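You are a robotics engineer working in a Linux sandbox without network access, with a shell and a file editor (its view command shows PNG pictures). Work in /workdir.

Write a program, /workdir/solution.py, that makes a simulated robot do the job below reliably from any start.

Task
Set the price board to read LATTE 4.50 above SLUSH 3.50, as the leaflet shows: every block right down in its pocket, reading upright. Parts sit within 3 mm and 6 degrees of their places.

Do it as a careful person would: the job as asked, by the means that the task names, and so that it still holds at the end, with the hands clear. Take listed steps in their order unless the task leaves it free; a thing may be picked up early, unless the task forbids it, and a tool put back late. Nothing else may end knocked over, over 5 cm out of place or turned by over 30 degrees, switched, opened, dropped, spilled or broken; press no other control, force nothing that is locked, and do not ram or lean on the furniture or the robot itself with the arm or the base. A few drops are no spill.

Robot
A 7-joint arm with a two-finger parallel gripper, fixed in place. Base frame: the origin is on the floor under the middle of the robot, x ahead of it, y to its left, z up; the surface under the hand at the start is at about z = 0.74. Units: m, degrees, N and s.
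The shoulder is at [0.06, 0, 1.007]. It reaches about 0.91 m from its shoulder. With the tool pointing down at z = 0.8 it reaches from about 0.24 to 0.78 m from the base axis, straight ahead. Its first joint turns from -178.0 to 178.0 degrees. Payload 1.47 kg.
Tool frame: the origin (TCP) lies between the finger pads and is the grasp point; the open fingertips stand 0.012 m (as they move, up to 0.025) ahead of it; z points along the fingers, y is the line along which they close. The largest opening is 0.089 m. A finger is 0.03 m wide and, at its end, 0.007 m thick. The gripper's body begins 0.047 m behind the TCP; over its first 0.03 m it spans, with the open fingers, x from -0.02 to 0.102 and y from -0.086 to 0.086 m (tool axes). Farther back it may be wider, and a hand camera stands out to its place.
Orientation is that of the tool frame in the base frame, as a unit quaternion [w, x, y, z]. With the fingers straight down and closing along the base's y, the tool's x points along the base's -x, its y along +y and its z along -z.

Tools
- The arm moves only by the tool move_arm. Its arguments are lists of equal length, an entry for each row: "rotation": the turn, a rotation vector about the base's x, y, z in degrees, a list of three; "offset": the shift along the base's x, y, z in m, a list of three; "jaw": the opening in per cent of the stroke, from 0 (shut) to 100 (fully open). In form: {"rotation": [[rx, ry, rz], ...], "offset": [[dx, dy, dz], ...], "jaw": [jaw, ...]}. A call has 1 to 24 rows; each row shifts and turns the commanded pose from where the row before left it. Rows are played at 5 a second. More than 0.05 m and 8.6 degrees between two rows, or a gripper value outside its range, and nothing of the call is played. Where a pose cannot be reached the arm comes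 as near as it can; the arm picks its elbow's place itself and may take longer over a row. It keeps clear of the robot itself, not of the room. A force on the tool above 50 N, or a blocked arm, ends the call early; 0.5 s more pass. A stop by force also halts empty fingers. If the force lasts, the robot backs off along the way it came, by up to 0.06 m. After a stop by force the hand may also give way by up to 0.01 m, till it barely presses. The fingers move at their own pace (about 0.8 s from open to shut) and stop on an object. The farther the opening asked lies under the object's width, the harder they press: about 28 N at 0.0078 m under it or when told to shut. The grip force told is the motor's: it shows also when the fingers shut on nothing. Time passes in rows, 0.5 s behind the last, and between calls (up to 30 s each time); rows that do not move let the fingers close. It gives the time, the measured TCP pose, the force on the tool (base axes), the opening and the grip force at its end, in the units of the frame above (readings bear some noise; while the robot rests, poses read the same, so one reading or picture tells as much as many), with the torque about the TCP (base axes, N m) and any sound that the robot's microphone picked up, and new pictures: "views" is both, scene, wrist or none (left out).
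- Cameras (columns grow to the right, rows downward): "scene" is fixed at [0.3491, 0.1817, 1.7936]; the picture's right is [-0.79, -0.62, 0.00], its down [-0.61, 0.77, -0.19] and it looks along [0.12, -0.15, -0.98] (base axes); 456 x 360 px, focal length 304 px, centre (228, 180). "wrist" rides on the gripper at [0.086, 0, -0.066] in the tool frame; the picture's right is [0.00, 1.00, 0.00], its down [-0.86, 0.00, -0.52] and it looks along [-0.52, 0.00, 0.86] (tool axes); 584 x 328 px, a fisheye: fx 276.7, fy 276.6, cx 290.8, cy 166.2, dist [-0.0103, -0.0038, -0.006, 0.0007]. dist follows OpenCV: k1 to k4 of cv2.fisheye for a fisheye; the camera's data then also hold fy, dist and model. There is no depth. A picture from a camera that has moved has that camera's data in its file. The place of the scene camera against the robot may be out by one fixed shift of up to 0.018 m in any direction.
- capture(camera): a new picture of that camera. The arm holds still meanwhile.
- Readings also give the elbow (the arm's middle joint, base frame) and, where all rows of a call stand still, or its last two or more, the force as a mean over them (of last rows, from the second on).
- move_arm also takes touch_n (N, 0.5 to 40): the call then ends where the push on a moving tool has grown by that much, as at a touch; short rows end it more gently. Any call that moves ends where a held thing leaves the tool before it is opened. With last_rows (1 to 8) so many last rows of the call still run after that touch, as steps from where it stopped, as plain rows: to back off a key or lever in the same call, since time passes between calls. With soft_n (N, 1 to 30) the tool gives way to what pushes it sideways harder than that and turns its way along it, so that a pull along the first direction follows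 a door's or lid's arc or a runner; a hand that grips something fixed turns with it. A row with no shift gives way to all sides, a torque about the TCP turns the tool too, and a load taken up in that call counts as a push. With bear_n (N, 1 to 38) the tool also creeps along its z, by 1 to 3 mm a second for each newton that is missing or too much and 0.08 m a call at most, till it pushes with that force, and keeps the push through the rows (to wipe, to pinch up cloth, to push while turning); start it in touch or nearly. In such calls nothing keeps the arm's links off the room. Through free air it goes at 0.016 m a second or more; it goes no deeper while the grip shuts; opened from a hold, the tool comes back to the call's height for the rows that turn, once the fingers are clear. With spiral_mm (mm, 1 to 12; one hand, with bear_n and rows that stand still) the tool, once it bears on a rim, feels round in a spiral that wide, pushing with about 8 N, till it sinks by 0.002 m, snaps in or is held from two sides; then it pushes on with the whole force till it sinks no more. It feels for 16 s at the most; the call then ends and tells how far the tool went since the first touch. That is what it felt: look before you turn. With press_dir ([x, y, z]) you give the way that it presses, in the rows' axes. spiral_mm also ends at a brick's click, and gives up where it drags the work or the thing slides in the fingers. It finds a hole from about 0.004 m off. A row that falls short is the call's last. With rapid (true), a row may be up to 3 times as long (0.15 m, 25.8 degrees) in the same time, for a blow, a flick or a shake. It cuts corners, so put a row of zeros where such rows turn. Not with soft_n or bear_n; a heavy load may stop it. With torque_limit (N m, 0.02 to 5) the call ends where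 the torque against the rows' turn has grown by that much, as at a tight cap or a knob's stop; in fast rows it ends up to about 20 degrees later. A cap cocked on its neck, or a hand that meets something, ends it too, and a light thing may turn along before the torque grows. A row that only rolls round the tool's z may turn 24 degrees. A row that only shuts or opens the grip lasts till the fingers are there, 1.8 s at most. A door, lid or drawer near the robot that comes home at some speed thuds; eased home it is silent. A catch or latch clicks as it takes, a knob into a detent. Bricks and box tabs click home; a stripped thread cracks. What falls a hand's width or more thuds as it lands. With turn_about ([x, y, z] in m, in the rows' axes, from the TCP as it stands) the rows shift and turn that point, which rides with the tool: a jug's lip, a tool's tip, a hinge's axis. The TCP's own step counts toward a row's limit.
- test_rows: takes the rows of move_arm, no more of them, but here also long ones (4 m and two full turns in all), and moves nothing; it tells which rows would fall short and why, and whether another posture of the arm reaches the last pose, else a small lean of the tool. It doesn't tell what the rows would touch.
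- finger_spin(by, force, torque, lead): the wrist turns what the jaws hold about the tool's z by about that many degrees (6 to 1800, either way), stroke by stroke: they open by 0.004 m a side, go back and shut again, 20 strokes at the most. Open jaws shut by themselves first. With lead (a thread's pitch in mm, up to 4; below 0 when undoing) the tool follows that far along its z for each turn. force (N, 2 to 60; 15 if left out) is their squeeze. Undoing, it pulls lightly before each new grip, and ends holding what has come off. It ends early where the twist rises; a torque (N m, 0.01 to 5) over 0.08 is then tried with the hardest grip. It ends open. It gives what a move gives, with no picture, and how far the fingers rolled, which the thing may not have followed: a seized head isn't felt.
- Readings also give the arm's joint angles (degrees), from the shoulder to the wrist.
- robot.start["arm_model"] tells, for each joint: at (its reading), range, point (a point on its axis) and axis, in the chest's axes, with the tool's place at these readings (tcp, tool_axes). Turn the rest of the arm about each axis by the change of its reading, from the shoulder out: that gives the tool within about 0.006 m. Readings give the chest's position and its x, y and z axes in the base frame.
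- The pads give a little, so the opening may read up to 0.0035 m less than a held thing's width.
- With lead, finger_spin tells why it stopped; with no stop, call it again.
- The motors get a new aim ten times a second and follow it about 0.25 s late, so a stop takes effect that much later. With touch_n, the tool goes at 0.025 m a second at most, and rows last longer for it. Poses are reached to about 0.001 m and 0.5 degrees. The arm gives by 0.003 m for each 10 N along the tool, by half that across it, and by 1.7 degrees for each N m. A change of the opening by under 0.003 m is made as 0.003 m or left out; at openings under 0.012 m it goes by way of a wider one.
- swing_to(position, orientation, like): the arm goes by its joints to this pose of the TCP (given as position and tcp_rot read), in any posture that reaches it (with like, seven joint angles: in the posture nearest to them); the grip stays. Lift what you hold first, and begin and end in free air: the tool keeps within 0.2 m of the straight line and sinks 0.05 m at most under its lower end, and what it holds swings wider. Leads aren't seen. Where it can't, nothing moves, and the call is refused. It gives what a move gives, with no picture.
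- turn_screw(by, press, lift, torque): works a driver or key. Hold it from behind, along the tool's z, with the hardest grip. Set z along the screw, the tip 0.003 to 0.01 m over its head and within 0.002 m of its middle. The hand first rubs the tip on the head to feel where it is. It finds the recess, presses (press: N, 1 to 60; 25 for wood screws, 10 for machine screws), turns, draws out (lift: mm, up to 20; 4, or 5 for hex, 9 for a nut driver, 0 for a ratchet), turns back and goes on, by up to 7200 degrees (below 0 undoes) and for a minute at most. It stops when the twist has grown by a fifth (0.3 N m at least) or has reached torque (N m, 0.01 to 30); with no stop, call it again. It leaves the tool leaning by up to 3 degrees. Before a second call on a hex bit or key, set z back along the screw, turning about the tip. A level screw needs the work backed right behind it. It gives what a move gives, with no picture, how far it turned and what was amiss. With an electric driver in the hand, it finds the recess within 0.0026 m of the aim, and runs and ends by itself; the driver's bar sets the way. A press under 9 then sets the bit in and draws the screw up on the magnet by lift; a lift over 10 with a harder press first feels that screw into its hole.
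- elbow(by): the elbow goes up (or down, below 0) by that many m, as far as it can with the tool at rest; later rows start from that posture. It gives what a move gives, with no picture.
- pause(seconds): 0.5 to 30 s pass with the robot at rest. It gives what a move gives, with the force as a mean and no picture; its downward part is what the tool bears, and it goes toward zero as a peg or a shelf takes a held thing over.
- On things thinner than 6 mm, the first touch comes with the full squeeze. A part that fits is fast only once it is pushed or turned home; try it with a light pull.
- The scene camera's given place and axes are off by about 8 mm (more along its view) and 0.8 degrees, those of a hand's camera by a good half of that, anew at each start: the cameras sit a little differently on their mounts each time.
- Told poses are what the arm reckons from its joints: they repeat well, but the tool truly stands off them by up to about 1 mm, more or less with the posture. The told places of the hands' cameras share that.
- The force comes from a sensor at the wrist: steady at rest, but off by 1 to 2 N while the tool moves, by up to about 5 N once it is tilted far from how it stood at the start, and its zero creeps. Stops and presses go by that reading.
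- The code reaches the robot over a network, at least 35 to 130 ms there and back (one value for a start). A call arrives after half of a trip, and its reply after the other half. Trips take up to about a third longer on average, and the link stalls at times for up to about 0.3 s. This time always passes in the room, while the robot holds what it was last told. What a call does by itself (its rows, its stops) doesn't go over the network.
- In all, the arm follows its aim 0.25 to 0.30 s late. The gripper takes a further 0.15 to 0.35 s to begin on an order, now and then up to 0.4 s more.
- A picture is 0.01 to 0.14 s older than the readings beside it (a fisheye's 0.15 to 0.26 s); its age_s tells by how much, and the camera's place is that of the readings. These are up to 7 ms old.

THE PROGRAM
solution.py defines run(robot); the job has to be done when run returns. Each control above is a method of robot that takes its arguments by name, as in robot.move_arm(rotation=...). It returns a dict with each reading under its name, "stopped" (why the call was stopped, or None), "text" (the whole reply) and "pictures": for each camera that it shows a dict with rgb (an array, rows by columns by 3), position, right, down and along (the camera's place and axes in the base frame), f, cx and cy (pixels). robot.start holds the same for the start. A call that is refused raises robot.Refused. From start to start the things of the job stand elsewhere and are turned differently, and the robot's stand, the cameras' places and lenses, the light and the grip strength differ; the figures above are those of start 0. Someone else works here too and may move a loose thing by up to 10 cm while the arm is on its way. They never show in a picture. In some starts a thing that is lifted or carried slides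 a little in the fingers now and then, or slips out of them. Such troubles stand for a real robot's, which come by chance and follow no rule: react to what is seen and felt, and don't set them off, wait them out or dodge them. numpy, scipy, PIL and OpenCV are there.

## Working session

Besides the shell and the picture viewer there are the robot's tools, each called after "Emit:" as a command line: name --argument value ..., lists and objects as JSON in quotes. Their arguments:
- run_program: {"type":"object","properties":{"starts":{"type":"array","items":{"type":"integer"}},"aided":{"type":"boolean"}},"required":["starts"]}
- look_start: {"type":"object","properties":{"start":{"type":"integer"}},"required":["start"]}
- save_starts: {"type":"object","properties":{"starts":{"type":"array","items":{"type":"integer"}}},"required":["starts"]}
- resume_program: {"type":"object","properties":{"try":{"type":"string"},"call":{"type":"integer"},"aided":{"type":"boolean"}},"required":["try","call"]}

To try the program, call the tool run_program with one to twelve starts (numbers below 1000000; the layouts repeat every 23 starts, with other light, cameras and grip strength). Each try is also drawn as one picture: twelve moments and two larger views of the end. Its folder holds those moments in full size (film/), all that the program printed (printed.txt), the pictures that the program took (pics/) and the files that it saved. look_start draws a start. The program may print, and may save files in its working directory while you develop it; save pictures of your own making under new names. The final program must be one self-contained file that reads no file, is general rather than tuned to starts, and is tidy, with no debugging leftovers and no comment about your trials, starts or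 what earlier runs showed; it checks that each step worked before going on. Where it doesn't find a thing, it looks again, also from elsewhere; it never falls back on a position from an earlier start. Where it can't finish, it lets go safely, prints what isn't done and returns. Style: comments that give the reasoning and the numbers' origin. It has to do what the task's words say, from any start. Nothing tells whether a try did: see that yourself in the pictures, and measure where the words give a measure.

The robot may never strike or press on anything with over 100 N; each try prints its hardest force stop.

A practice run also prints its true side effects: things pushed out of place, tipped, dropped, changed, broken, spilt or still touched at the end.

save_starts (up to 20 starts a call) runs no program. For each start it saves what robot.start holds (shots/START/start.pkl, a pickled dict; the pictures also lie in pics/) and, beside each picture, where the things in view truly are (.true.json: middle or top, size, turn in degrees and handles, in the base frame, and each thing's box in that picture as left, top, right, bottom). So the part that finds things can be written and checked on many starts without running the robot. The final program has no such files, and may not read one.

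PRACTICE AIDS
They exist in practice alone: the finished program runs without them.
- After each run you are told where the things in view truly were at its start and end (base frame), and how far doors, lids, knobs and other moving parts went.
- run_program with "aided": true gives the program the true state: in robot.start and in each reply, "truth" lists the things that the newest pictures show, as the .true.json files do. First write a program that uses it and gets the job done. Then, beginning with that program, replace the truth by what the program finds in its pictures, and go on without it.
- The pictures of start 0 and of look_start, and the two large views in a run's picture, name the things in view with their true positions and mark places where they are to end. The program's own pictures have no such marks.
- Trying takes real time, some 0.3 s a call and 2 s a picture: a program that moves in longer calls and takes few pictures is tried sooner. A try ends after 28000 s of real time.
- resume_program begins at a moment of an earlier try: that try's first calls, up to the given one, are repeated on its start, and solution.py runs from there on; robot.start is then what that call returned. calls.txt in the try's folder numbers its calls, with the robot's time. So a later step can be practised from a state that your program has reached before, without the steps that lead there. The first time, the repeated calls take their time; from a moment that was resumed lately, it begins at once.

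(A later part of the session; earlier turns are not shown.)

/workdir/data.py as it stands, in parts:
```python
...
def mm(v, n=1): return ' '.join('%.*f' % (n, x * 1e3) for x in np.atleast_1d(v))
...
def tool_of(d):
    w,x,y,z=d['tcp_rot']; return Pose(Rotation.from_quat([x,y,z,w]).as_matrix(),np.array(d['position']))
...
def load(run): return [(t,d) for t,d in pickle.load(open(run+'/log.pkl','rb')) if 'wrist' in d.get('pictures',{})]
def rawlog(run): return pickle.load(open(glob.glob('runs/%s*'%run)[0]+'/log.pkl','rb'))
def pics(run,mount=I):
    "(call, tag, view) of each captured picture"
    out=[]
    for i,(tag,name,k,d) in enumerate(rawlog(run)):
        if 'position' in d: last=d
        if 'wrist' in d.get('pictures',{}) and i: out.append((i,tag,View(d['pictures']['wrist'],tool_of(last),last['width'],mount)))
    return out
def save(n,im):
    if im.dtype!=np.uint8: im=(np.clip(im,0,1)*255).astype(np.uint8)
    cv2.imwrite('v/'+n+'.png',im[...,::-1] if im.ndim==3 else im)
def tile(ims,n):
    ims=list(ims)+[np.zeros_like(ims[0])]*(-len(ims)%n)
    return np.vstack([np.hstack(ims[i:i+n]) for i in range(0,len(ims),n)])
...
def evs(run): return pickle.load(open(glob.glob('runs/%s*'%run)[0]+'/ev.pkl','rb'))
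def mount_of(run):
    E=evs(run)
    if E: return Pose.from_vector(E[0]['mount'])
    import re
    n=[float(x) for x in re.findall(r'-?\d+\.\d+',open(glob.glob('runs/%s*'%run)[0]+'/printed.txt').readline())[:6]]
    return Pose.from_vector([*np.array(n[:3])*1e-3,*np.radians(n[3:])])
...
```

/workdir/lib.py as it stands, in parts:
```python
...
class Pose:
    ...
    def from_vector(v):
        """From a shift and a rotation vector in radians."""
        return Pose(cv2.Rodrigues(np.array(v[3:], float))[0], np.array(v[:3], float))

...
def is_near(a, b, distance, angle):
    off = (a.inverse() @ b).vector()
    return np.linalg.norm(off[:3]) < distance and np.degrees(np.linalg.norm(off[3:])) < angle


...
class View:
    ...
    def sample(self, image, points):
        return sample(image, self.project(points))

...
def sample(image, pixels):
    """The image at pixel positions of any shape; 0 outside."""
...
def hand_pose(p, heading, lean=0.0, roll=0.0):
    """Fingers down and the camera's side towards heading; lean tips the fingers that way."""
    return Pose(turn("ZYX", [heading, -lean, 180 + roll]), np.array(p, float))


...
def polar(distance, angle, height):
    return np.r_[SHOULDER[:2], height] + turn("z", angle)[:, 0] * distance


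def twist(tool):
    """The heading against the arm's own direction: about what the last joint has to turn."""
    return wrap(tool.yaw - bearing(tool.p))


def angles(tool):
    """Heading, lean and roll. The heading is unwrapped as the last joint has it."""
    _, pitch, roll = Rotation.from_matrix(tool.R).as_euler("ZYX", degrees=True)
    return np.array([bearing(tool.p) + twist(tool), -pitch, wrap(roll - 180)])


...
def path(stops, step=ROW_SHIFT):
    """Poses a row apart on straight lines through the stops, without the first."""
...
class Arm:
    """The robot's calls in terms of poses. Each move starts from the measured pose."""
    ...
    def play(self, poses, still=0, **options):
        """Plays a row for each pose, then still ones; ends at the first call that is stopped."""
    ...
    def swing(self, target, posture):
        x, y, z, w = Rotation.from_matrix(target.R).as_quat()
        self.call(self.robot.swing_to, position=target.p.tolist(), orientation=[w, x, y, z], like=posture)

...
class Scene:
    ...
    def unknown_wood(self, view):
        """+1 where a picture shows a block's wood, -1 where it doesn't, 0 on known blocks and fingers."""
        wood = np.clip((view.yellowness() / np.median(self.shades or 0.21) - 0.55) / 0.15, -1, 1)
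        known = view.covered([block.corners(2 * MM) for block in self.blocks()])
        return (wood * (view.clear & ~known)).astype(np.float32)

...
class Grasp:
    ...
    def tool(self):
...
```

```bash
cd /workdir && head -5 runs/017_start0/printed.txt && cat > cl.py <<'E'
from data import *
L=rawlog(sys.argv[1]); a,b=int(sys.argv[2]),int(sys.argv[3]); J=len(sys.argv)>4
for i,(tag,name,k,d) in enumerate(L):
    if a<=i<=b and 'position' in d:
        t=tool_of(d); tg=[n for n in tag.strip('/').split('<') if n not in('call','play','move')]
        tr=[x for x in (d.get('truth') or []) if 'block' in x['name'] and (x['tilt']>2 or abs(x['centre'][2]-.749)>.002 and abs(x['centre'][2]-.764)>.0015)] if 'wrist' in d.get('pictures',{}) else []
        if J and tg[0]=='look': continue
        print(i,'<'.join(tg[:3]),mm(t.p,0),np.round(angles(t)).astype(int),mm(d['width'],0),np.round(d['joint angles']).astype(int) if J else d['force'],(d['stopped'] or '')[8:45],' '.join('%s y%d t%d'%(mm(x['centre'],0),x['yaw'],x['tilt']) for x in tr))
E
python cl.py 017_start0 252 296 j; python - <<'E'
from data import *
L=rawlog('017_start0'); print(L[280][3]['text']); print(L[0][3]['arm_model'])
E
```

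```text
misfit 1.8 ready 27 16  828 28 |29 5 Looking again: DROP l0.
|39 S Looking again: DROP l45.
study47(5 h18 t0 z771 true t0 err -0 -0 0) study55(S h18 t0 z771 true t0 err -1 -0 0) |66 5 q1 l0 s0 k0 o9 |77 S q0 l0 s0 k0 o9 |88 T Looking again: DROP l60.
study96(? h38 t22 z778 true t90 err 0 -2 1) |107 ? q1 l0 s0 k0 o9 study118(? h38 t0 z759 true t90 err -1 -1 -0) Looking again: the block ? doesn't lie as it did.
study132(? h38 t0 z759 true t90 err -2 -1 -0) Looking again: the block ? doesn't lie as it did.
253 feel<take<take 486 298 793 [80  0  0] 42 [-29  64  78 112 -69  71  -4]  
254 grip<take<take 486 298 793 [80  0  0] 28 [-29  64  78 112 -69  70  -4]  
255 work_loose<work_loose<take 486 298 800 [80  0  0] 28 [-29  64  79 112 -68  71  -4]  
256 go<rise<take 486 298 845 [80  0  0] 28 [-31  60  84 110 -63  74  -6]  
257 go<look_from<put_aside 464 328 838 [84  0  0] 28 [-26  61  83 110 -64  75  -5]  
259 go<look_from<put_aside 388 351 837 [47  0  0] 28 [-25  54  84 120 -59  68  40]  
261 feel<put_aside<step 388 352 793 [47  0  0] 28 [-22  56  78 121 -65  64  42] in row 7: the force on the tool chang 
262 grip<release<put_aside 387 351 793 [47  0  0] 40 [-22  56  78 121 -65  64  42]  
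263 go<rise<put_aside 387 351 838 [47  0  0] 40 [-25  53  83 120 -59  68  40]  
264 go<rise<stand_clear 387 351 849 [47  0  0] 40 [-26  53  85 120 -58  69  40]  
265 go<look_from<study 387 351 853 [182   0   0] 89 [-26  70  94 118 -70  84 -89]  
267 go<look_from<study 387 351 853 [92  0  0] 89 [-26  59  88 119 -63  74  -3]  
269 go<look_from<study 387 351 853 [2 0 0] 89 [-25  45  82 120 -52  63  81]  
271 go<look_from<study 387 351 853 [-88   0   0] 89 [-19  28  70 122 -34  52 160]  
273 go<look_from<look_at 413 385 826 [ 52 -30   0] 42 [ 11  67  69  71 -49 107  24]  
275 feel<take<take 399 367 780 [ 51 -30   0] 42 [  6  70  69  81 -52 101  27]  
276 grip<take<take 399 367 780 [ 51 -30   0] 28 [  6  69  69  82 -52 100  27]  
277 work_loose<work_loose<take 398 367 788 [ 51 -30   0] 28 [  6  69  69  81 -51 101  27]  
278 go<rise<take 398 367 833 [ 51 -30   0] 28 [  5  66  72  80 -49 105  27]  
279 go<look_from<put_aside 372 335 812 [47 60  0] 28 [ -52   72   74  155 -167   49   96]  
281 feel<put_aside<step 372 335 767 [48 60  0] 28 [ -48   77   65  152 -176   51   96] in row 7: the force on the tool chang 
282 grip<release<put_aside 372 335 767 [47 60  0] 40 [ -48   77   65  152 -175   51   96]  
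283 go<rise<put_aside 372 334 812 [47 60  0] 40 [ -52   74   74  155 -166   50   93]  
284 go<rise<stand_clear 372 334 850 [47 60  0] 40 [ -56   71   82  157 -157   48   91]  
285 go<look_from<study 388 352 832 [182   0   0] 89 [  58   41  -18   83 -166  -58   35]  
287 go<look_from<study 387 350 832 [92  0  0] 89 [  75   48  -48   86 -142  -64  107]  
289 go<look_from<study 387 352 832 [2 0 0] 89 [  89   80  -91   92 -101  -90  175]  
291 go<look_from<study 387 350 832 [1 0 0] 89 [ 89  84 -95  92 -96 -95 176]  
292 go<look_from<study 386 349 832 [1 0 0] 89 [ 89  84 -95  93 -96 -95 175]  
293 go<look_from<study 387 349 832 [0 0 0] 89 [ 89  84 -95  93 -96 -95 175]  
294 go<rise<stand_clear 386 347 849 [0 0 1] 89 [ 89  82 -96  93 -97 -96 175]  
295 go<look_from<take_stock 567 89 912 [ 0 20  0] 89 [  62   63  -93  102 -104  -72  138]  
t: 568.7
position: [0.3719, 0.3345, 0.8122]
tcp_rot: [-0.2, 0.792, 0.346, 0.461]
force: [0.0, 0.3, 0.3]
mean force: [0.03, 0.34, 0.31]
torque: [-0.11, 0.06, 0.01]
width: 0.028
gripper_force: 27.7
joint angles: [-51.9, 71.7, 73.9, 155.2, -166.9, 49.3, 96.2]
elbow: [0.274, -0.1909, 1.0851]
joints allow a turn about the tool's z of: [100.0, -330.0]
chest position: [-0.0001, -0.0001, 1.0073]
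chest axes: [[1.0, 0.0, 0.0], [0.0, 1.0, 0.0], [0.0, 0.0, 1.0]]
{'at': [-101.04, -42.66, 59.22, 112.16, 35.71, 92.52, 131.81], 'range': [[-175.0, 175.0], [-116.0, 118.0], [-175.0, 175.0], [-3.0, 181.0], [-175.0, 175.0], [-95.0, 178.0], [-175.0, 175.0]], 'point': [[0.06, 0.0, 0.0], [0.06, 0.0, 0.0], [0.098, 0.1949, 0.2155], [0.1385, 0.1668, 0.2337], [0.3982, -0.0563, 0.3116], [0.3982, -0.0563, 0.3116], [0.4489, -0.1129, 0.2146]], 'axis': [[0.0, 0.0, 1.0], [0.9815, -0.1916, 0.0], [0.1298, 0.665, 0.7354], [0.6233, 0.5221, -0.5822], [0.6653, -0.7453, 0.0438], [0.746, 0.6659, 0.0012], [0.0007, 0.001, -1.0]], 'slides': [False, False, False, False, False, False, False], 'tcp': [0.449, -0.1128, 0.0648], 'tool_axes': [[-1.0, 0.0009, -0.0007], [0.0009, 1.0, 0.001], [0.0007, 0.001, -1.0]]}
```

```bash
cd /workdir && python cl.py 017_start0 28 132 j | grep -v -e study -e grip | cut -c1-120 | head -60; python - <<'E'
from data import *
for run in('014_start1','014_start6'):
    L=rawlog(run); J=np.array([np.r_[d['joint angles'],tool_of(d).tilt,twist(tool_of(d))] for t,n,k,d in L[2:] if 'joint angles' in d])
    k=J[:,7]<5; print(run,J[k].min(0).round(),J[k].max(0).round(),J[~k].min(0).round(),J[~k].max(0).round())
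run='017_start0'; P={i:v for i,t,v in pics(run,mount_of(run))}; E=evs(run)
print([i for i in P if 120<i<135 or 270<i<290])
ims=[]
for i in (128,274):
    v=P[i]; s=Scene(); s.board=Pose.from_vector(E[0]['board']); s.shades=[E[0]['shade']]
    ims+=[v.rgb,np.dstack([s.unknown_wood(v)*.5+.5]*3)]
save('a',tile(ims,2))
E
```

```text
29 feel<take<take 466 220 772 [32  0  0] 52 [  9  19  19 130 -11  32   4]  
31 go<rise<take 466 221 817 [32  0  0] 38 [  7  13  21 130  -7  39   2]  
32 go<set_block<step 533 60 807 [-11   0   0] 38 [ -1  15   8 127  -4  38  21]  
33 set_block<step<work 524 120 808 [-11   0   0] 60 [  5  16  10 126  -5  39  29]  
34 go<rise<stand_clear 524 120 849 [-11   0   0] 60 [  4  11  11 124  -3  45  28]  
35 go<look_from<take_stock 568 88 912 [ 0 20  0] 89 [  2   1   9 132  -8  27  17]  
37 go<look_from<look_at 395 -144 816 [-47   0   0] 52 [-15  -4  -9 150  -1  34  24]  
39 feel<take<take 394 -144 771 [-47   0   0] 52 [-15   4  -8 151   2  25  22]  
41 go<rise<take 394 -144 817 [-47   0   0] 38 [-15  -4  -9 150  -1  34  24]  
42 go<set_block<step 514 123 818 [-19  45   0] 38 [  -5    9   26  142 -105   31  135]  
43 set_block<step<work 486 175 817 [-19  45   0] 60 [ -4   9  36 143 -97  38 135]  
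44 go<rise<stand_clear 486 175 849 [-19  45   0] 60 [ -4   3  36 144 -89  34 128]  
45 go<look_from<take_stock 567 88 912 [ 0 20  0] 89 [-12   1  23 132  -9  27  18]  
63 go<look_from<look_at 526 80 841 [57  0  0] 42 [-18  12  28 126  -8  43 -42]  
64 go<look_from<look_at 525 73 840 [86  0  0] 42 [-22  12  31 126  -9  43 -71]  
66 feel<take<take 527 75 795 [86  1  0] 42 [-22  19  32 127 -16  38 -66]  
68 work_loose<work_loose<take 527 74 802 [86  0  0] 28 [-23  18  32 127 -15  38 -67]  
69 go<rise<take 527 75 848 [86  1  0] 28 [-25  12  34 125  -9  45 -71]  
70 go<look_from<put_aside 453 76 818 [11  0  0] 28 [-18   2  29 143  -2  36   1]  
72 feel<put_aside<step 453 76 773 [11  0  0] 28 [-17  10  27 143 -10  28   7] in row 6: the force on the tool chang 
74 go<rise<put_aside 453 77 819 [11  0  0] 40 [-18   2  29 142  -2  36   1]  
75 go<look_from<look_at 528 119 839 [-1  0  0] 52 [-13  14  27 124  -9  44  22]  
77 feel<take<take 529 119 794 [-1  1  0] 52 [-11  20  25 126 -13  37  25]  
79 work_loose<work_loose<take 529 119 802 [-1  1  0] 38 [-11  19  25 126 -12  38  24]  
80 go<rise<take 530 119 847 [-1  1  0] 38 [-12  13  27 124  -8  44  21]  
81 go<look_from<put_aside 476 143 817 [19  0  0] 38 [-12  10  31 134  -8  38   6]  
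83 feel<put_aside<step 476 143 773 [19  0  0] 38 [ -9  17  27 135 -15  31  11] in row 6: the force on the tool chang 
85 go<rise<put_aside 475 144 818 [19  0  0] 50 [-11   9  30 134  -8  38   6]  
86 go<look_from<look_at 612 -257 817 [-87   0   0] 53 [-25  36   1  92  -1  52  62]  
88 feel<take<take 611 -256 772 [-87   0   0] 53 [-25  40   0  93   0  47  62]  
90 go<rise<take 611 -256 817 [-86   0   0] 38 [-25  36   0  92   0  52  62]  
91 go<set_block<step 547 206 817 [25 60  1] 38 [ -38   29   56  137 -175   33  151]  
92 set_block<step<work 549 205 818 [26 60  0] 60 [ -39   29   57  137 -174   33  149]  
93 go<rise<stand_clear 549 204 850 [26 60  0] 60 [ -48   27   66  137 -171   28  146]  
94 go<look_from<take_stock 567 89 911 [ 0 20  0] 89 [-42   2  52 132 -13  28  21]  
104 go<look_from<look_at 569 236 849 [-16  15   6] 32 [-19  26  48 118 -42  35  71]  
105 go<look_from<look_at 567 241 854 [-89  20   9] 32 [  6  31  32 100 -43  64 145]  
107 feel<take<take 573 226 809 [-89  21   9] 32 [  7  35  29 102 -46  60 148]  
109 work_loose<work_loose<take 574 226 817 [-89  21   9] 19 [  7  34  29 102 -46  61 147]  
110 go<rise<take 574 226 861 [-89  21   9] 19 [  6  30  30 100 -42  65 144]  
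111 go<look_from<put_aside 488 218 838 [-18   0   0] 19 [-26  21  55 124 -24  47  62]  
113 go<look_from<put_aside 485 298 837 [35  0  0] 19 [-18  34  60 114 -36  54  25]  
115 feel<put_aside<step 486 298 796 [35  0  0] 19 [-15  38  55 114 -42  50  28] in row 5: the force on the tool chang 
117 go<rise<put_aside 486 298 840 [35  0  0] 30 [-19  34  60 113 -36  54  24]  
118 go<rise<stand_clear 486 298 849 [35  0  0] 30 [-19  33  61 113 -35  55  24]  
127 go<look_from<look_at 510 260 826 [-54 -30   0] 42 [-27  40  54 109  -3  53  77]  
129 go<rise<stand_clear 510 260 850 [-54 -30   0] 42 [-29  38  56 108  -2  56  78]  
130 go<look_from<take_stock 567 89 911 [ 0 20  0] 89 [-56   4  67 132 -15  28  22]  
014_start1 [ -32.    1.   -7.   53.  -54.   27. -114.    0. -135.] [ 33.  68.  59. 144.   6.  79. 137.   4. 135.] [ -46.  -45. -103.   48.  -75.  -15. -108.    8. -116.] [141.  82.  54. 151.  43.  84. 123.  50.  92.]
014_start6 [ -35.   -6.  -22.   63.  -29.   25.  -98.    0. -149.] [ 44.  56.  41. 152.  12.  65. 143.   3. 112.] [ -25.  -26.  -10.   39.  -47.  -35.  -62.   10. -103.] [ 41.  83.  36. 150.  35.  64. 129.  50.  34.]
[122, 124, 126, 128, 131, 133, 272, 274, 280, 286, 288]
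```

View /workdir/v/a.png

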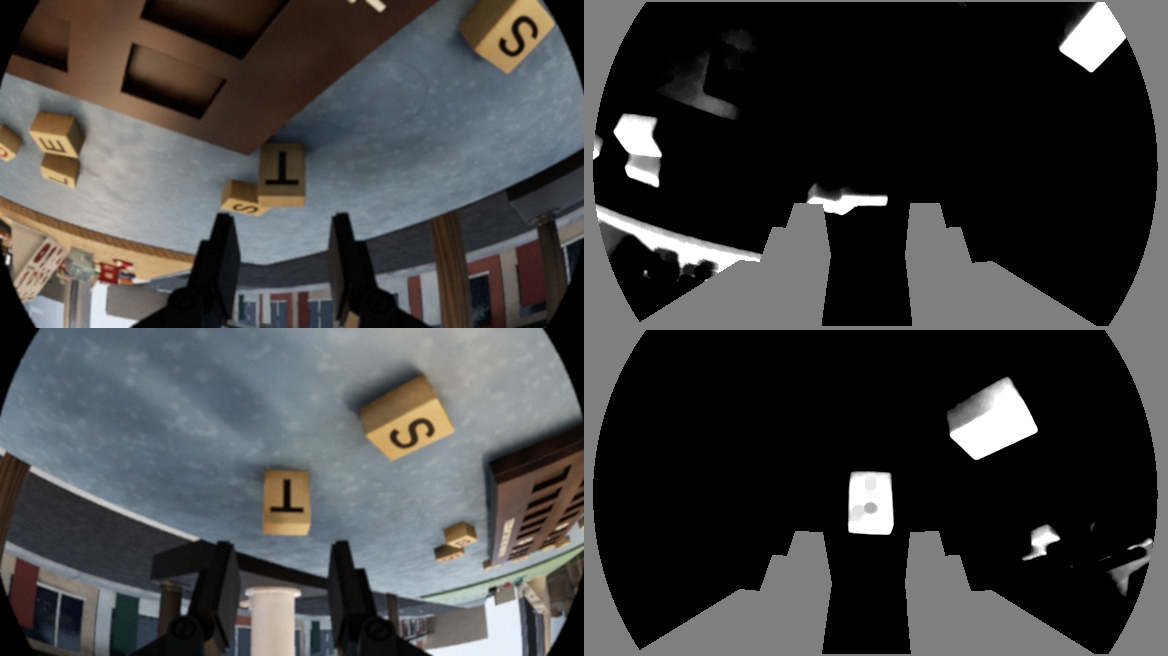

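```bash
cd /workdir && cat > exp4.py <<'E'
def run(robot):
    arm = Arm(robot); home = hand_pose([0.45, 0.05, 1.0], 0)
    def to(t):
        d = arm.play(path([arm.tool, t]), still=1)
        return ' '.join('%4d' % a for a in d['joint angles']) + (' ok ' if is_near(arm.tool, t, .004, 3) else ' BAD')
    for r in (0.38, 0.48, 0.58):
        for tw in (0, 45, -45, 90, -90, 120):
            arm.swing(home, [0, 0, 0, 100, 0, 80, 0])
            p = polar(r, 20, 0.85)
            to(hand_pose(p, 20 + tw))
            a = to(hand_pose(p - [0, 0, .02], 20 + tw, -30)); b = to(hand_pose(p - [0, 0, .03], 20 + tw, 60)); c = to(hand_pose(p, 20 + tw))
            print(r, '%4d' % tw, '|', a[10:], '|', b, '|', c[10:])
            arm.play(path([arm.tool, Pose(arm.tool.R, home.p)]))
E
cat lib.py exp4.py > solution.py
```

```text
(no output)
```

Emit:
run_program --starts '[0]' --aided true

```text
start 0: the program ran to its end; ended at 260 s after 108 calls; force stops 0; side effects: none; picture: runs/018_start0/film.png
truly, at the start (base frame, m): price board middle [0.597, 0.089, 0.751], turned -90.0 degrees; letter block middle [0.747, 0.346, 0.749], turned -116.0 degrees; letter block middle [0.525, -0.15, 0.749], turned -114.0 degrees; letter block middle [0.728, -0.229, 0.749], turned 143.0 degrees; letter block middle [0.612, -0.257, 0.749], turned -86.0 degrees; letter block middle [0.64, 0.356, 0.749], turned -72.0 degrees; number block middle [0.595, -0.173, 0.749], turned -86.0 degrees; number block middle [0.752, 0.162, 0.749], turned 151.0 degrees; number block middle [0.715, 0.414, 0.749], turned 141.0 degrees; letter block middle [0.396, -0.145, 0.749], turned -46.0 degrees; letter block middle [0.646, 0.426, 0.749], turned -93.0 degrees; letter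 block middle [0.748, -0.078, 0.749], turned -11.0 degrees; letter block middle [0.475, 0.366, 0.749], turned -84.0 degrees; letter block middle [0.665, -0.162, 0.749], turned -138.0 degrees; number block middle [0.754, 0.226, 0.749], turned 140.0 degrees; number block middle [0.467, 0.221, 0.749], turned 32.0 degrees
truly, at the end (base frame, m): price board middle [0.597, 0.089, 0.751], turned -90.0 degrees; letter block middle [0.747, 0.346, 0.749], turned -116.0 degrees; letter block middle [0.525, -0.15, 0.749], turned -114.0 degrees; letter block middle [0.728, -0.229, 0.749], turned 143.0 degrees; letter block middle [0.612, -0.257, 0.749], turned -86.0 degrees; letter block middle [0.64, 0.356, 0.749], turned -72.0 degrees; number block middle [0.595, -0.173, 0.749], turned -86.0 degrees; number block middle [0.752, 0.162, 0.749], turned 151.0 degrees; number block middle [0.715, 0.414, 0.749], turned 141.0 degrees; letter block middle [0.396, -0.145, 0.749], turned -46.0 degrees; letter block middle [0.646, 0.426, 0.749], turned -93.0 degrees; letter block middle [0.748, -0.078, 0.749], turned -11.0 degrees; letter block middle [0.475, 0.366, 0.749], turned -84.0 degrees; letter block middle [0.665, -0.162, 0.749], turned -138.0 degrees; number block middle [0.754, 0.226, 0.749], turned 140.0 degrees; number block middle [0.467, 0.221, 0.749], turned 32.0 degrees
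0.38    0 |    8  117   -2   74    2 ok  |   35   35  -15  171   -1  -85    9 ok  |   22  145    4   41   -3 ok 
0.38   45 |    8  124  -20   69  -23 ok  |   15    2  -19  157   97   55 -156 ok  |    9  145    1   41  -46 ok 
0.38  -45 |   10  124   15   67   26 ok  |    0    2   44  157  -98   56  156 ok  |    8  145    1   41   43 ok 
0.38   90 |    9  140  -38   51  -48 ok  |    0   21   -8  128   54   78 -154 ok  |    3  145    0   40  -90 ok 
0.38  -90 |   10  140   37   51   48 ok  |   22   23   26  128  -58   83  158 ok  |   16  144    3   41   87 ok 
0.38  120 |    8  152  -53   34  -64 ok  |    7   32   -9  109   36   93 -159 ok  |   -4  144   -1   41 -118 ok 
0.48    0 |    9   89   -4   85    3 ok  |   31   32  -11  156   -2  -67    6 ok  |   16  124   -4   44    3 ok 
0.48   45 |    5   99  -20   76  -26 ok  |  -22   16   25  139   98   45 -152 ok  |   15  124   -4   45  -41 ok 
0.48  -45 |   12  100   12   74   32 ok  |   39   14   -2  139 -100   50  150 ok  |    4  124   -1   44   46 ok 
0.48   90 |    2  120  -38   54  -52 ok  |  -18   34   18  110   46   72 -140 ok  |   11  124   -3   44  -87 ok 
0.48  -90 |   16  120   31   51   57 ok  |   42   33    0  109  -54   78  145 ok  |    7  124   -2   44   91 ok 
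0.48  120 |   -2  133  -51   35  -69 ok  |   -7   48   13   82   28   96 -144 ok  |    8  124   -1   44 -118 ok 
0.58    0 |    8   41   -6  105    2 ok  |   30   37  -12  137   -3  -54    8 ok  |   14   99   -8   53    5 ok 
0.58   45 |    3   64  -20   89  -32 ok  |  -54   60   70  125   42    2 -119 ok  |   12   98   -7   53  -40 ok 
0.58  -45 |   13   64    8   87   38 ok  |   61   31  -32  120  -91   34  143 ok  |    3   99   -2   52   46 ok 
0.58   90 |    1   95  -35   60  -59 ok  |  -22   53   32   86   32   70 -124 ok  |   13   98   -8   53  -84 ok 
0.58  -90 |   17   95   24   57   66 ok  |   51   49  -16   84  -45   77  130 ok  |    2   99   -1   53   90 ok 
0.58  120 |   -2  111  -44   39  -78 ok  |   -1   83   27   20   16  116 -125 ok  |    6   99   -3   52 -117 ok
```

```bash
cd /workdir && python - <<'E'
from data import *
ims=[]
for i in range(0,23,2):
    d=pickle.load(open(f'shots/{i}/start.pkl','rb')); p=d['pictures']['scene']
    X,Y=np.meshgrid(np.arange(1.2,0,-.005),np.arange(.8,-.7,-.005),indexing='ij'); P=np.stack([X,Y,X*0+.74],-1)-p['position']
    z=P@p['along']; uv=np.stack([P@p['right']/z*p['f']+p['cx'],P@p['down']/z*p['f']+p['cy']],-1)
    im=sample(np.asarray(p['rgb']),uv).copy()
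    for r in np.arange(.36,.69,.04):
        for a in range(-45,60,4):
            q=polar(r,a,0); cv2.circle(im,(int((.8-q[1])/.005),int((1.2-q[0])/.005)),0,(255,0,0),-1)
    ims.append(im)
save('a',tile(ims,4))
import json
B=np.array([x['centre'] for i in range(23) for x in json.load(open(f'shots/{i}/pics/000_scene.true.json'))['things'] if 'block' in x['name']]); print(B.min(0),B.max(0))
E
```

```text
[ 0.375 -0.378  0.749] [0.815 0.558 0.749]
```

View /workdir/v/a.png

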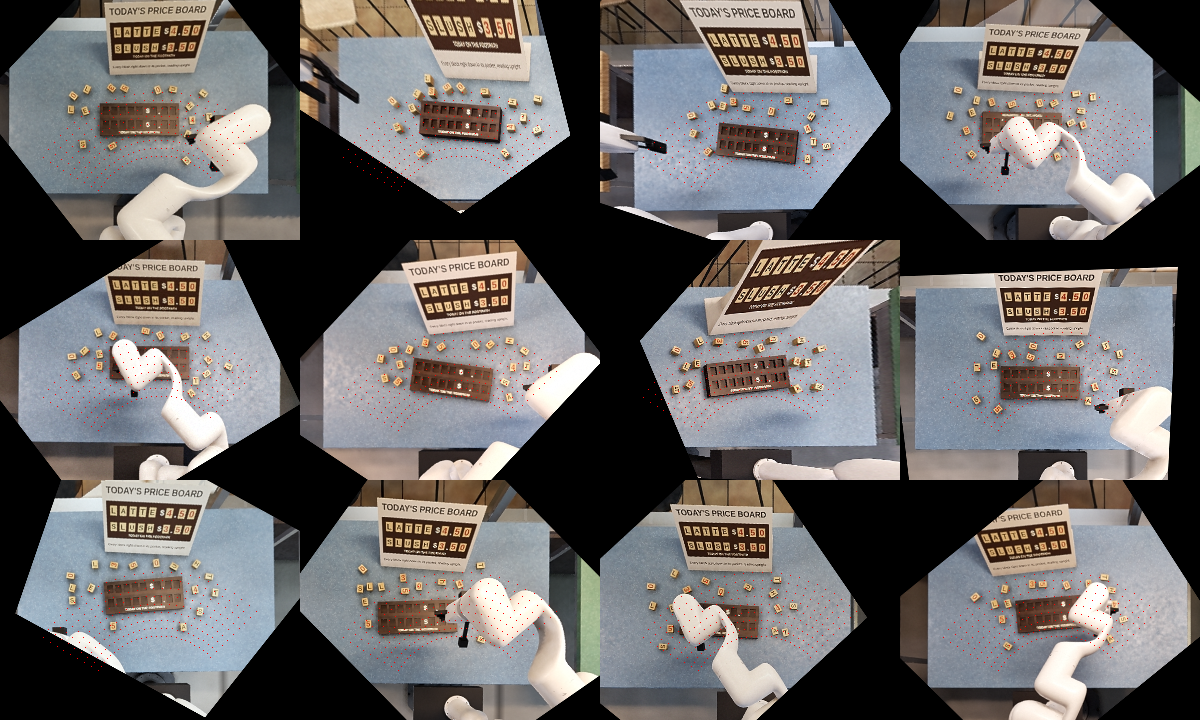

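```bash
cd /workdir && ls && wc -l src/*.py && cat mkdev.sh build.sh && cat src/a_head.py src/b_geom.py src/c_hand.py && head -c 1500 src/a_iglyphs.py
```

```text
F.pkl
build.sh
cal0.pkl
cal1.py
cl.py
contours.pkl
data.py
dev.py
devrun.py
exp1.py
exp2.py
exp3.py
exp4.py
faces.pkl
feas.py
glyphs.pkl
lib.py
logproxy.py
mkdev.sh
mounts.pkl
pics
runs
shots
solution.py
src
src_v1
start0
t1.py
t10.py
t11.py
t12.py
t13.py
t2.py
t3.py
t4.py
t5.py
t6.py
t7.py
t8.py
t9.py
trk.py
v
   43 src/a_head.py
   28 src/a_iglyphs.py
   78 src/b_geom.py
   38 src/c_hand.py
  231 src/d_view.py
  108 src/e_board.py
  168 src/f_blocks.py
   81 src/f_fallen.py
  149 src/g_arm.py
  110 src/h_scene.py
  139 src/i_plan.py
  456 src/j_job.py
 1629 total
sh build.sh && cat lib.py logproxy.py devrun.py > solution.py && echo "DROP=${1:-0}; LEANS=${2:-[0]}; SEED=${3:-0}; MOST_TROUBLES=${4:-25}; MOST_STEPS=6*MOST_TROUBLES" >> solution.py && python -c "import solution"
cat src/[a-z]_*.py > ${1:-lib.py}
"""Sets the price board to read LATTE 4.50 above SLUSH 3.50.

The blocks are a push fit with about 1 mm of lead-in, which is finer than either the
hand camera's mounting or the arm's reckoning. So the camera is first calibrated on the
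board, and each block is aimed from one picture that shows both the held block and its
pocket, in which those errors cancel. A block is pushed in, let go and looked at, and
pressed with the fingertips if it isn't home yet. A block that has slipped or been moved is
searched for, and rolled face up if need be.

Lengths are in metres and angles in degrees, unless a name or comment says otherwise.
"""
from collections import Counter
from contextlib import suppress
from dataclasses import dataclass, replace
from functools import lru_cache
from itertools import product

import cv2
import numpy as np
from scipy.ndimage import gaussian_filter1d
from scipy.optimize import least_squares
from scipy.spatial.transform import Rotation

MM = 0.001
UP = np.array([0.0, 0.0, 1.0])

# ------------------------------------------------------------------------- the things
# Sizes were measured in top views made from hand-camera pictures, depths by touch.
# A thing's own frame lies in the middle of its top face: x along the reading
# direction, y towards the head of the letters, z up.
TABLE_GUESS = 0.74                                  # the task's figure; felt at the start
BLOCK = np.array([28, 38, 18]) * MM
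BOARD = np.array([390, 160, 22]) * MM
POCKET = np.array([30, 40, 7]) * MM
COLUMNS = np.array([-164.4, -123.4, -82.3, -41.3, -0.3, 70.5, 123.5, 164.5]) * MM
ROWS = np.array([42, -26]) * MM
TEXT = "LATTE450" + "SLUSH350"                      # "$" and "." are printed on the board
POCKETS = np.array([(x, y, 0.0) for y in ROWS for x in COLUMNS])
DOLLARS = np.array([(41.5 * MM, y, 0.0) for y in ROWS])
STANDS_PROUD = BLOCK[2] - POCKET[2]                 # a seated block's top over the board's
LEAFLET_WIDTH, LEAFLET_DEPTH, LEAFLET_HEIGHT = 0.42, 0.195, 0.265
LEAFLET_LEAN = 0.50                                 # its face recedes so much per metre up


# --------------------------------------------------------------------------- geometry
def wrap(angle):
    return (angle + 180.0) % 360.0 - 180.0


def unit(v):
    return v / (np.linalg.norm(v, axis=-1, keepdims=True) + 1e-12)


def turn(axis, angle):
    return Rotation.from_euler(axis, angle, degrees=True).as_matrix()


@dataclass
class Pose:
    R: np.ndarray
    p: np.ndarray

    @staticmethod
    def level(p, yaw=0.0):
        return Pose(turn("z", yaw), np.array(p, float))

    @staticmethod
    def from_vector(v):
        """From a shift and a rotation vector in radians."""
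        return Pose(cv2.Rodrigues(np.array(v[3:], float))[0], np.array(v[:3], float))

    def vector(self):
        return np.r_[self.p, Rotation.from_matrix(self.R).as_rotvec()]

    def __matmul__(self, other):
        return Pose(self.R @ other.R, self.R @ other.p + self.p)

    def __call__(self, points):
        return np.asarray(points) @ self.R.T + self.p

    def inverse(self):
        return Pose(self.R.T, -self.R.T @ self.p)

    def shifted(self, by):
        return Pose(self.R, self.p + by)

    @property
    def yaw(self):
        return np.degrees(np.arctan2(self.R[1, 0], self.R[0, 0]))

    @property
    def tilt(self):
        return np.degrees(np.arccos(np.clip(abs(self.R[2, 2]), 0, 1)))


def is_near(a, b, distance, angle):
    off = (a.inverse() @ b).vector()
    return np.linalg.norm(off[:3]) < distance and np.degrees(np.linalg.norm(off[3:])) < angle


def grid(*axes):
    """All combinations of the given coordinates, as rows."""
    return np.stack(np.meshgrid(*axes, indexing="ij"), -1).reshape(-1, len(axes))


def box_corners(size, margin=0.0):
    x, y = size[0] / 2 + margin, size[1] / 2 + margin
    return grid([-x, x], [-y, y], [-size[2], margin])


def box_distance(points, size):
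    """From points in a box's own frame to the box; below 0 inside it."""
    beyond = abs(points + [0, 0, size[2] / 2]) - np.asarray(size) / 2
    return np.linalg.norm(np.maximum(beyond, 0), axis=-1) + np.minimum(beyond.max(-1), 0)


def box_surface(xs, ys, zs, step):
    """Points at most step apart on the faces of the box between those bounds."""
    points = grid(*(np.linspace(*ends, int(np.ceil(np.ptp(ends) / step)) + 1) for ends in (xs, ys, zs)))
    return points[((points == points.min(0)) | (points == points.max(0))).any(1)]


# --------------------------------------------------------------------------- the hand
STROKE = 0.089
FINGER_WIDTH, FINGER_THICKNESS = 0.030, 0.007


def tip_length(width):
    """How far the fingertips stand ahead of the TCP; they swing on links. Felt on the table."""
    return np.interp(width, [0, 0.028, 0.038, 0.045, 0.053, 0.07, 0.089],
                     [0.0243, 0.0249, 0.0241, 0.0234, 0.0223, 0.0185, 0.012])


def finger_outlines(width):
    """Convex solids in the tool frame that cover the fingers in a picture, with some margin."""
    inner, tip = width / 2 - 2 * MM, tip_length(width)
    solids = []
    for side in (1, -1):
        pad = grid([-0.017, 0.017], [inner, inner + 0.0125], [tip + 2 * MM, tip - 0.04])
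        knuckle = grid([-0.017, 0.018], [inner, inner + 0.018], [tip - 0.015, tip - 0.06])
        link = np.vstack([grid([-0.017, 0.021], [inner, inner + 0.024], [tip - 0.036]),
                          grid([-0.017, 0.021], [inner, 0.075], [-0.05])])
        solids += [part * [1, side, 1] for part in (pad, knuckle, link)]
    return solids


@lru_cache
def hand_points(width):
    """Points on the fingers (as pictures show them), camera, body and wrist (as the task tells)."""
    inner, tip, across = width / 2, tip_length(width), (-FINGER_WIDTH / 2, FINGER_WIDTH / 2)
    finger = np.vstack([box_surface(across, (inner, inner + FINGER_THICKNESS), (tip - 0.016, tip), 0.004),
                        box_surface(across, (inner, inner + 0.012), (tip - 0.04, tip - 0.016), 0.006),
                        box_surface((-0.02, 0.02), (inner, inner + 0.024), (tip - 0.05, tip - 0.038), 0.01),
                        box_surface((-0.02, 0.02), (inner, inner + 0.042), (-0.077, tip - 0.05), 0.015)])
    camera = box_surface((0.06, 0.102), (-0.03, 0.03), (-0.11, -0.047), 0.015)
    body = box_surface((-0.04, 0.04), (-0.06, 0.06), (-0.14, -0.077), 0.015)
    wrist = box_surface((-0.05, 0.05), (-0.05, 0.05), (-0.3, -0.14), 0.035)
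    return np.vstack([finger, finger * [1, -1, 1], camera, body, wrist])

# The glyphs' outlines (then their holes) in 0.1 mm on the block's face, traced from
# averaged close-ups. The S is wider in its lower bowl, which tells which way up it is.
GLYPHS = {
    "L": "-81,-116 92,-116 92,-78 -34,-78 -34,116 -81,116",
    "A": "-106,-102 -59,-102 -42,-50 33,-50 50,-100 91,-100 18,99 -30,99 / 24,-18 -33,-18 -5,69",
    "T": "-102,80 -26,80 -26,-116 22,-116 22,79 98,79 98,117 -102,117",
    "E": "-84,-106 88,-106 88,-72 -39,-72 -39,-15 73,-15 73,19 -38,19 -38,73 83,73 83,107 -84,107",
    "S": "-45,104 -68,88 -79,67 -81,43 -72,16 -43,-4 34,-24 48,-37 51,-51 46,-63 31,-74 -6,-77 -32,-70 "
         "-51,-47 -59,-46 -90,-51 -83,-73 -65,-94 -29,-109 25,-111 59,-101 81,-86 93,-65 95,-35 86,-10 "
         "59,10 -22,30 -36,42 -38,59 -25,76 10,79 32,72 49,51 79,55 88,60 83,78 65,97 40,108 -6,111",
    "U": "45,97 45,-37 29,-59 3,-69 -28,-63 -46,-39 -45,97 -55,102 -82,101 -85,89 -85,-35 -77,-62 "
         "-61,-83 -30,-97 15,-99 50,-89 75,-68 86,-36 87,92 83,103 53,103",
    "H": "-85,-98 -45,-98 -45,-13 42,-14 42,-98 83,-98 83,99 43,99 43,21 -44,21 -44,100 -85,100",
    "4": "-105,-37 -105,-77 9,-77 9,-129 59,-129 59,-77 93,-77 93,-38 59,-38 59,128 2,128 / 9,-37 "
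         "-63,-37 9,73",
    "5": "-74,119 -83,-6 -74,-12 -39,-12 -9,4 18,2 37,-16 42,-45 34,-72 12,-87 -16,-86 -31,-75 -41,-59 "
         "-51,-56 -86,-59 -89,-69 -83,-87 -65,-110 -32,-125 10,-129 46,-120 71,-103 87,-78 95,-47 "
         "90,-8 75,21 46,41 8,46 -32,34 -29,81 -27,89 -19,93 73,92 80,
```

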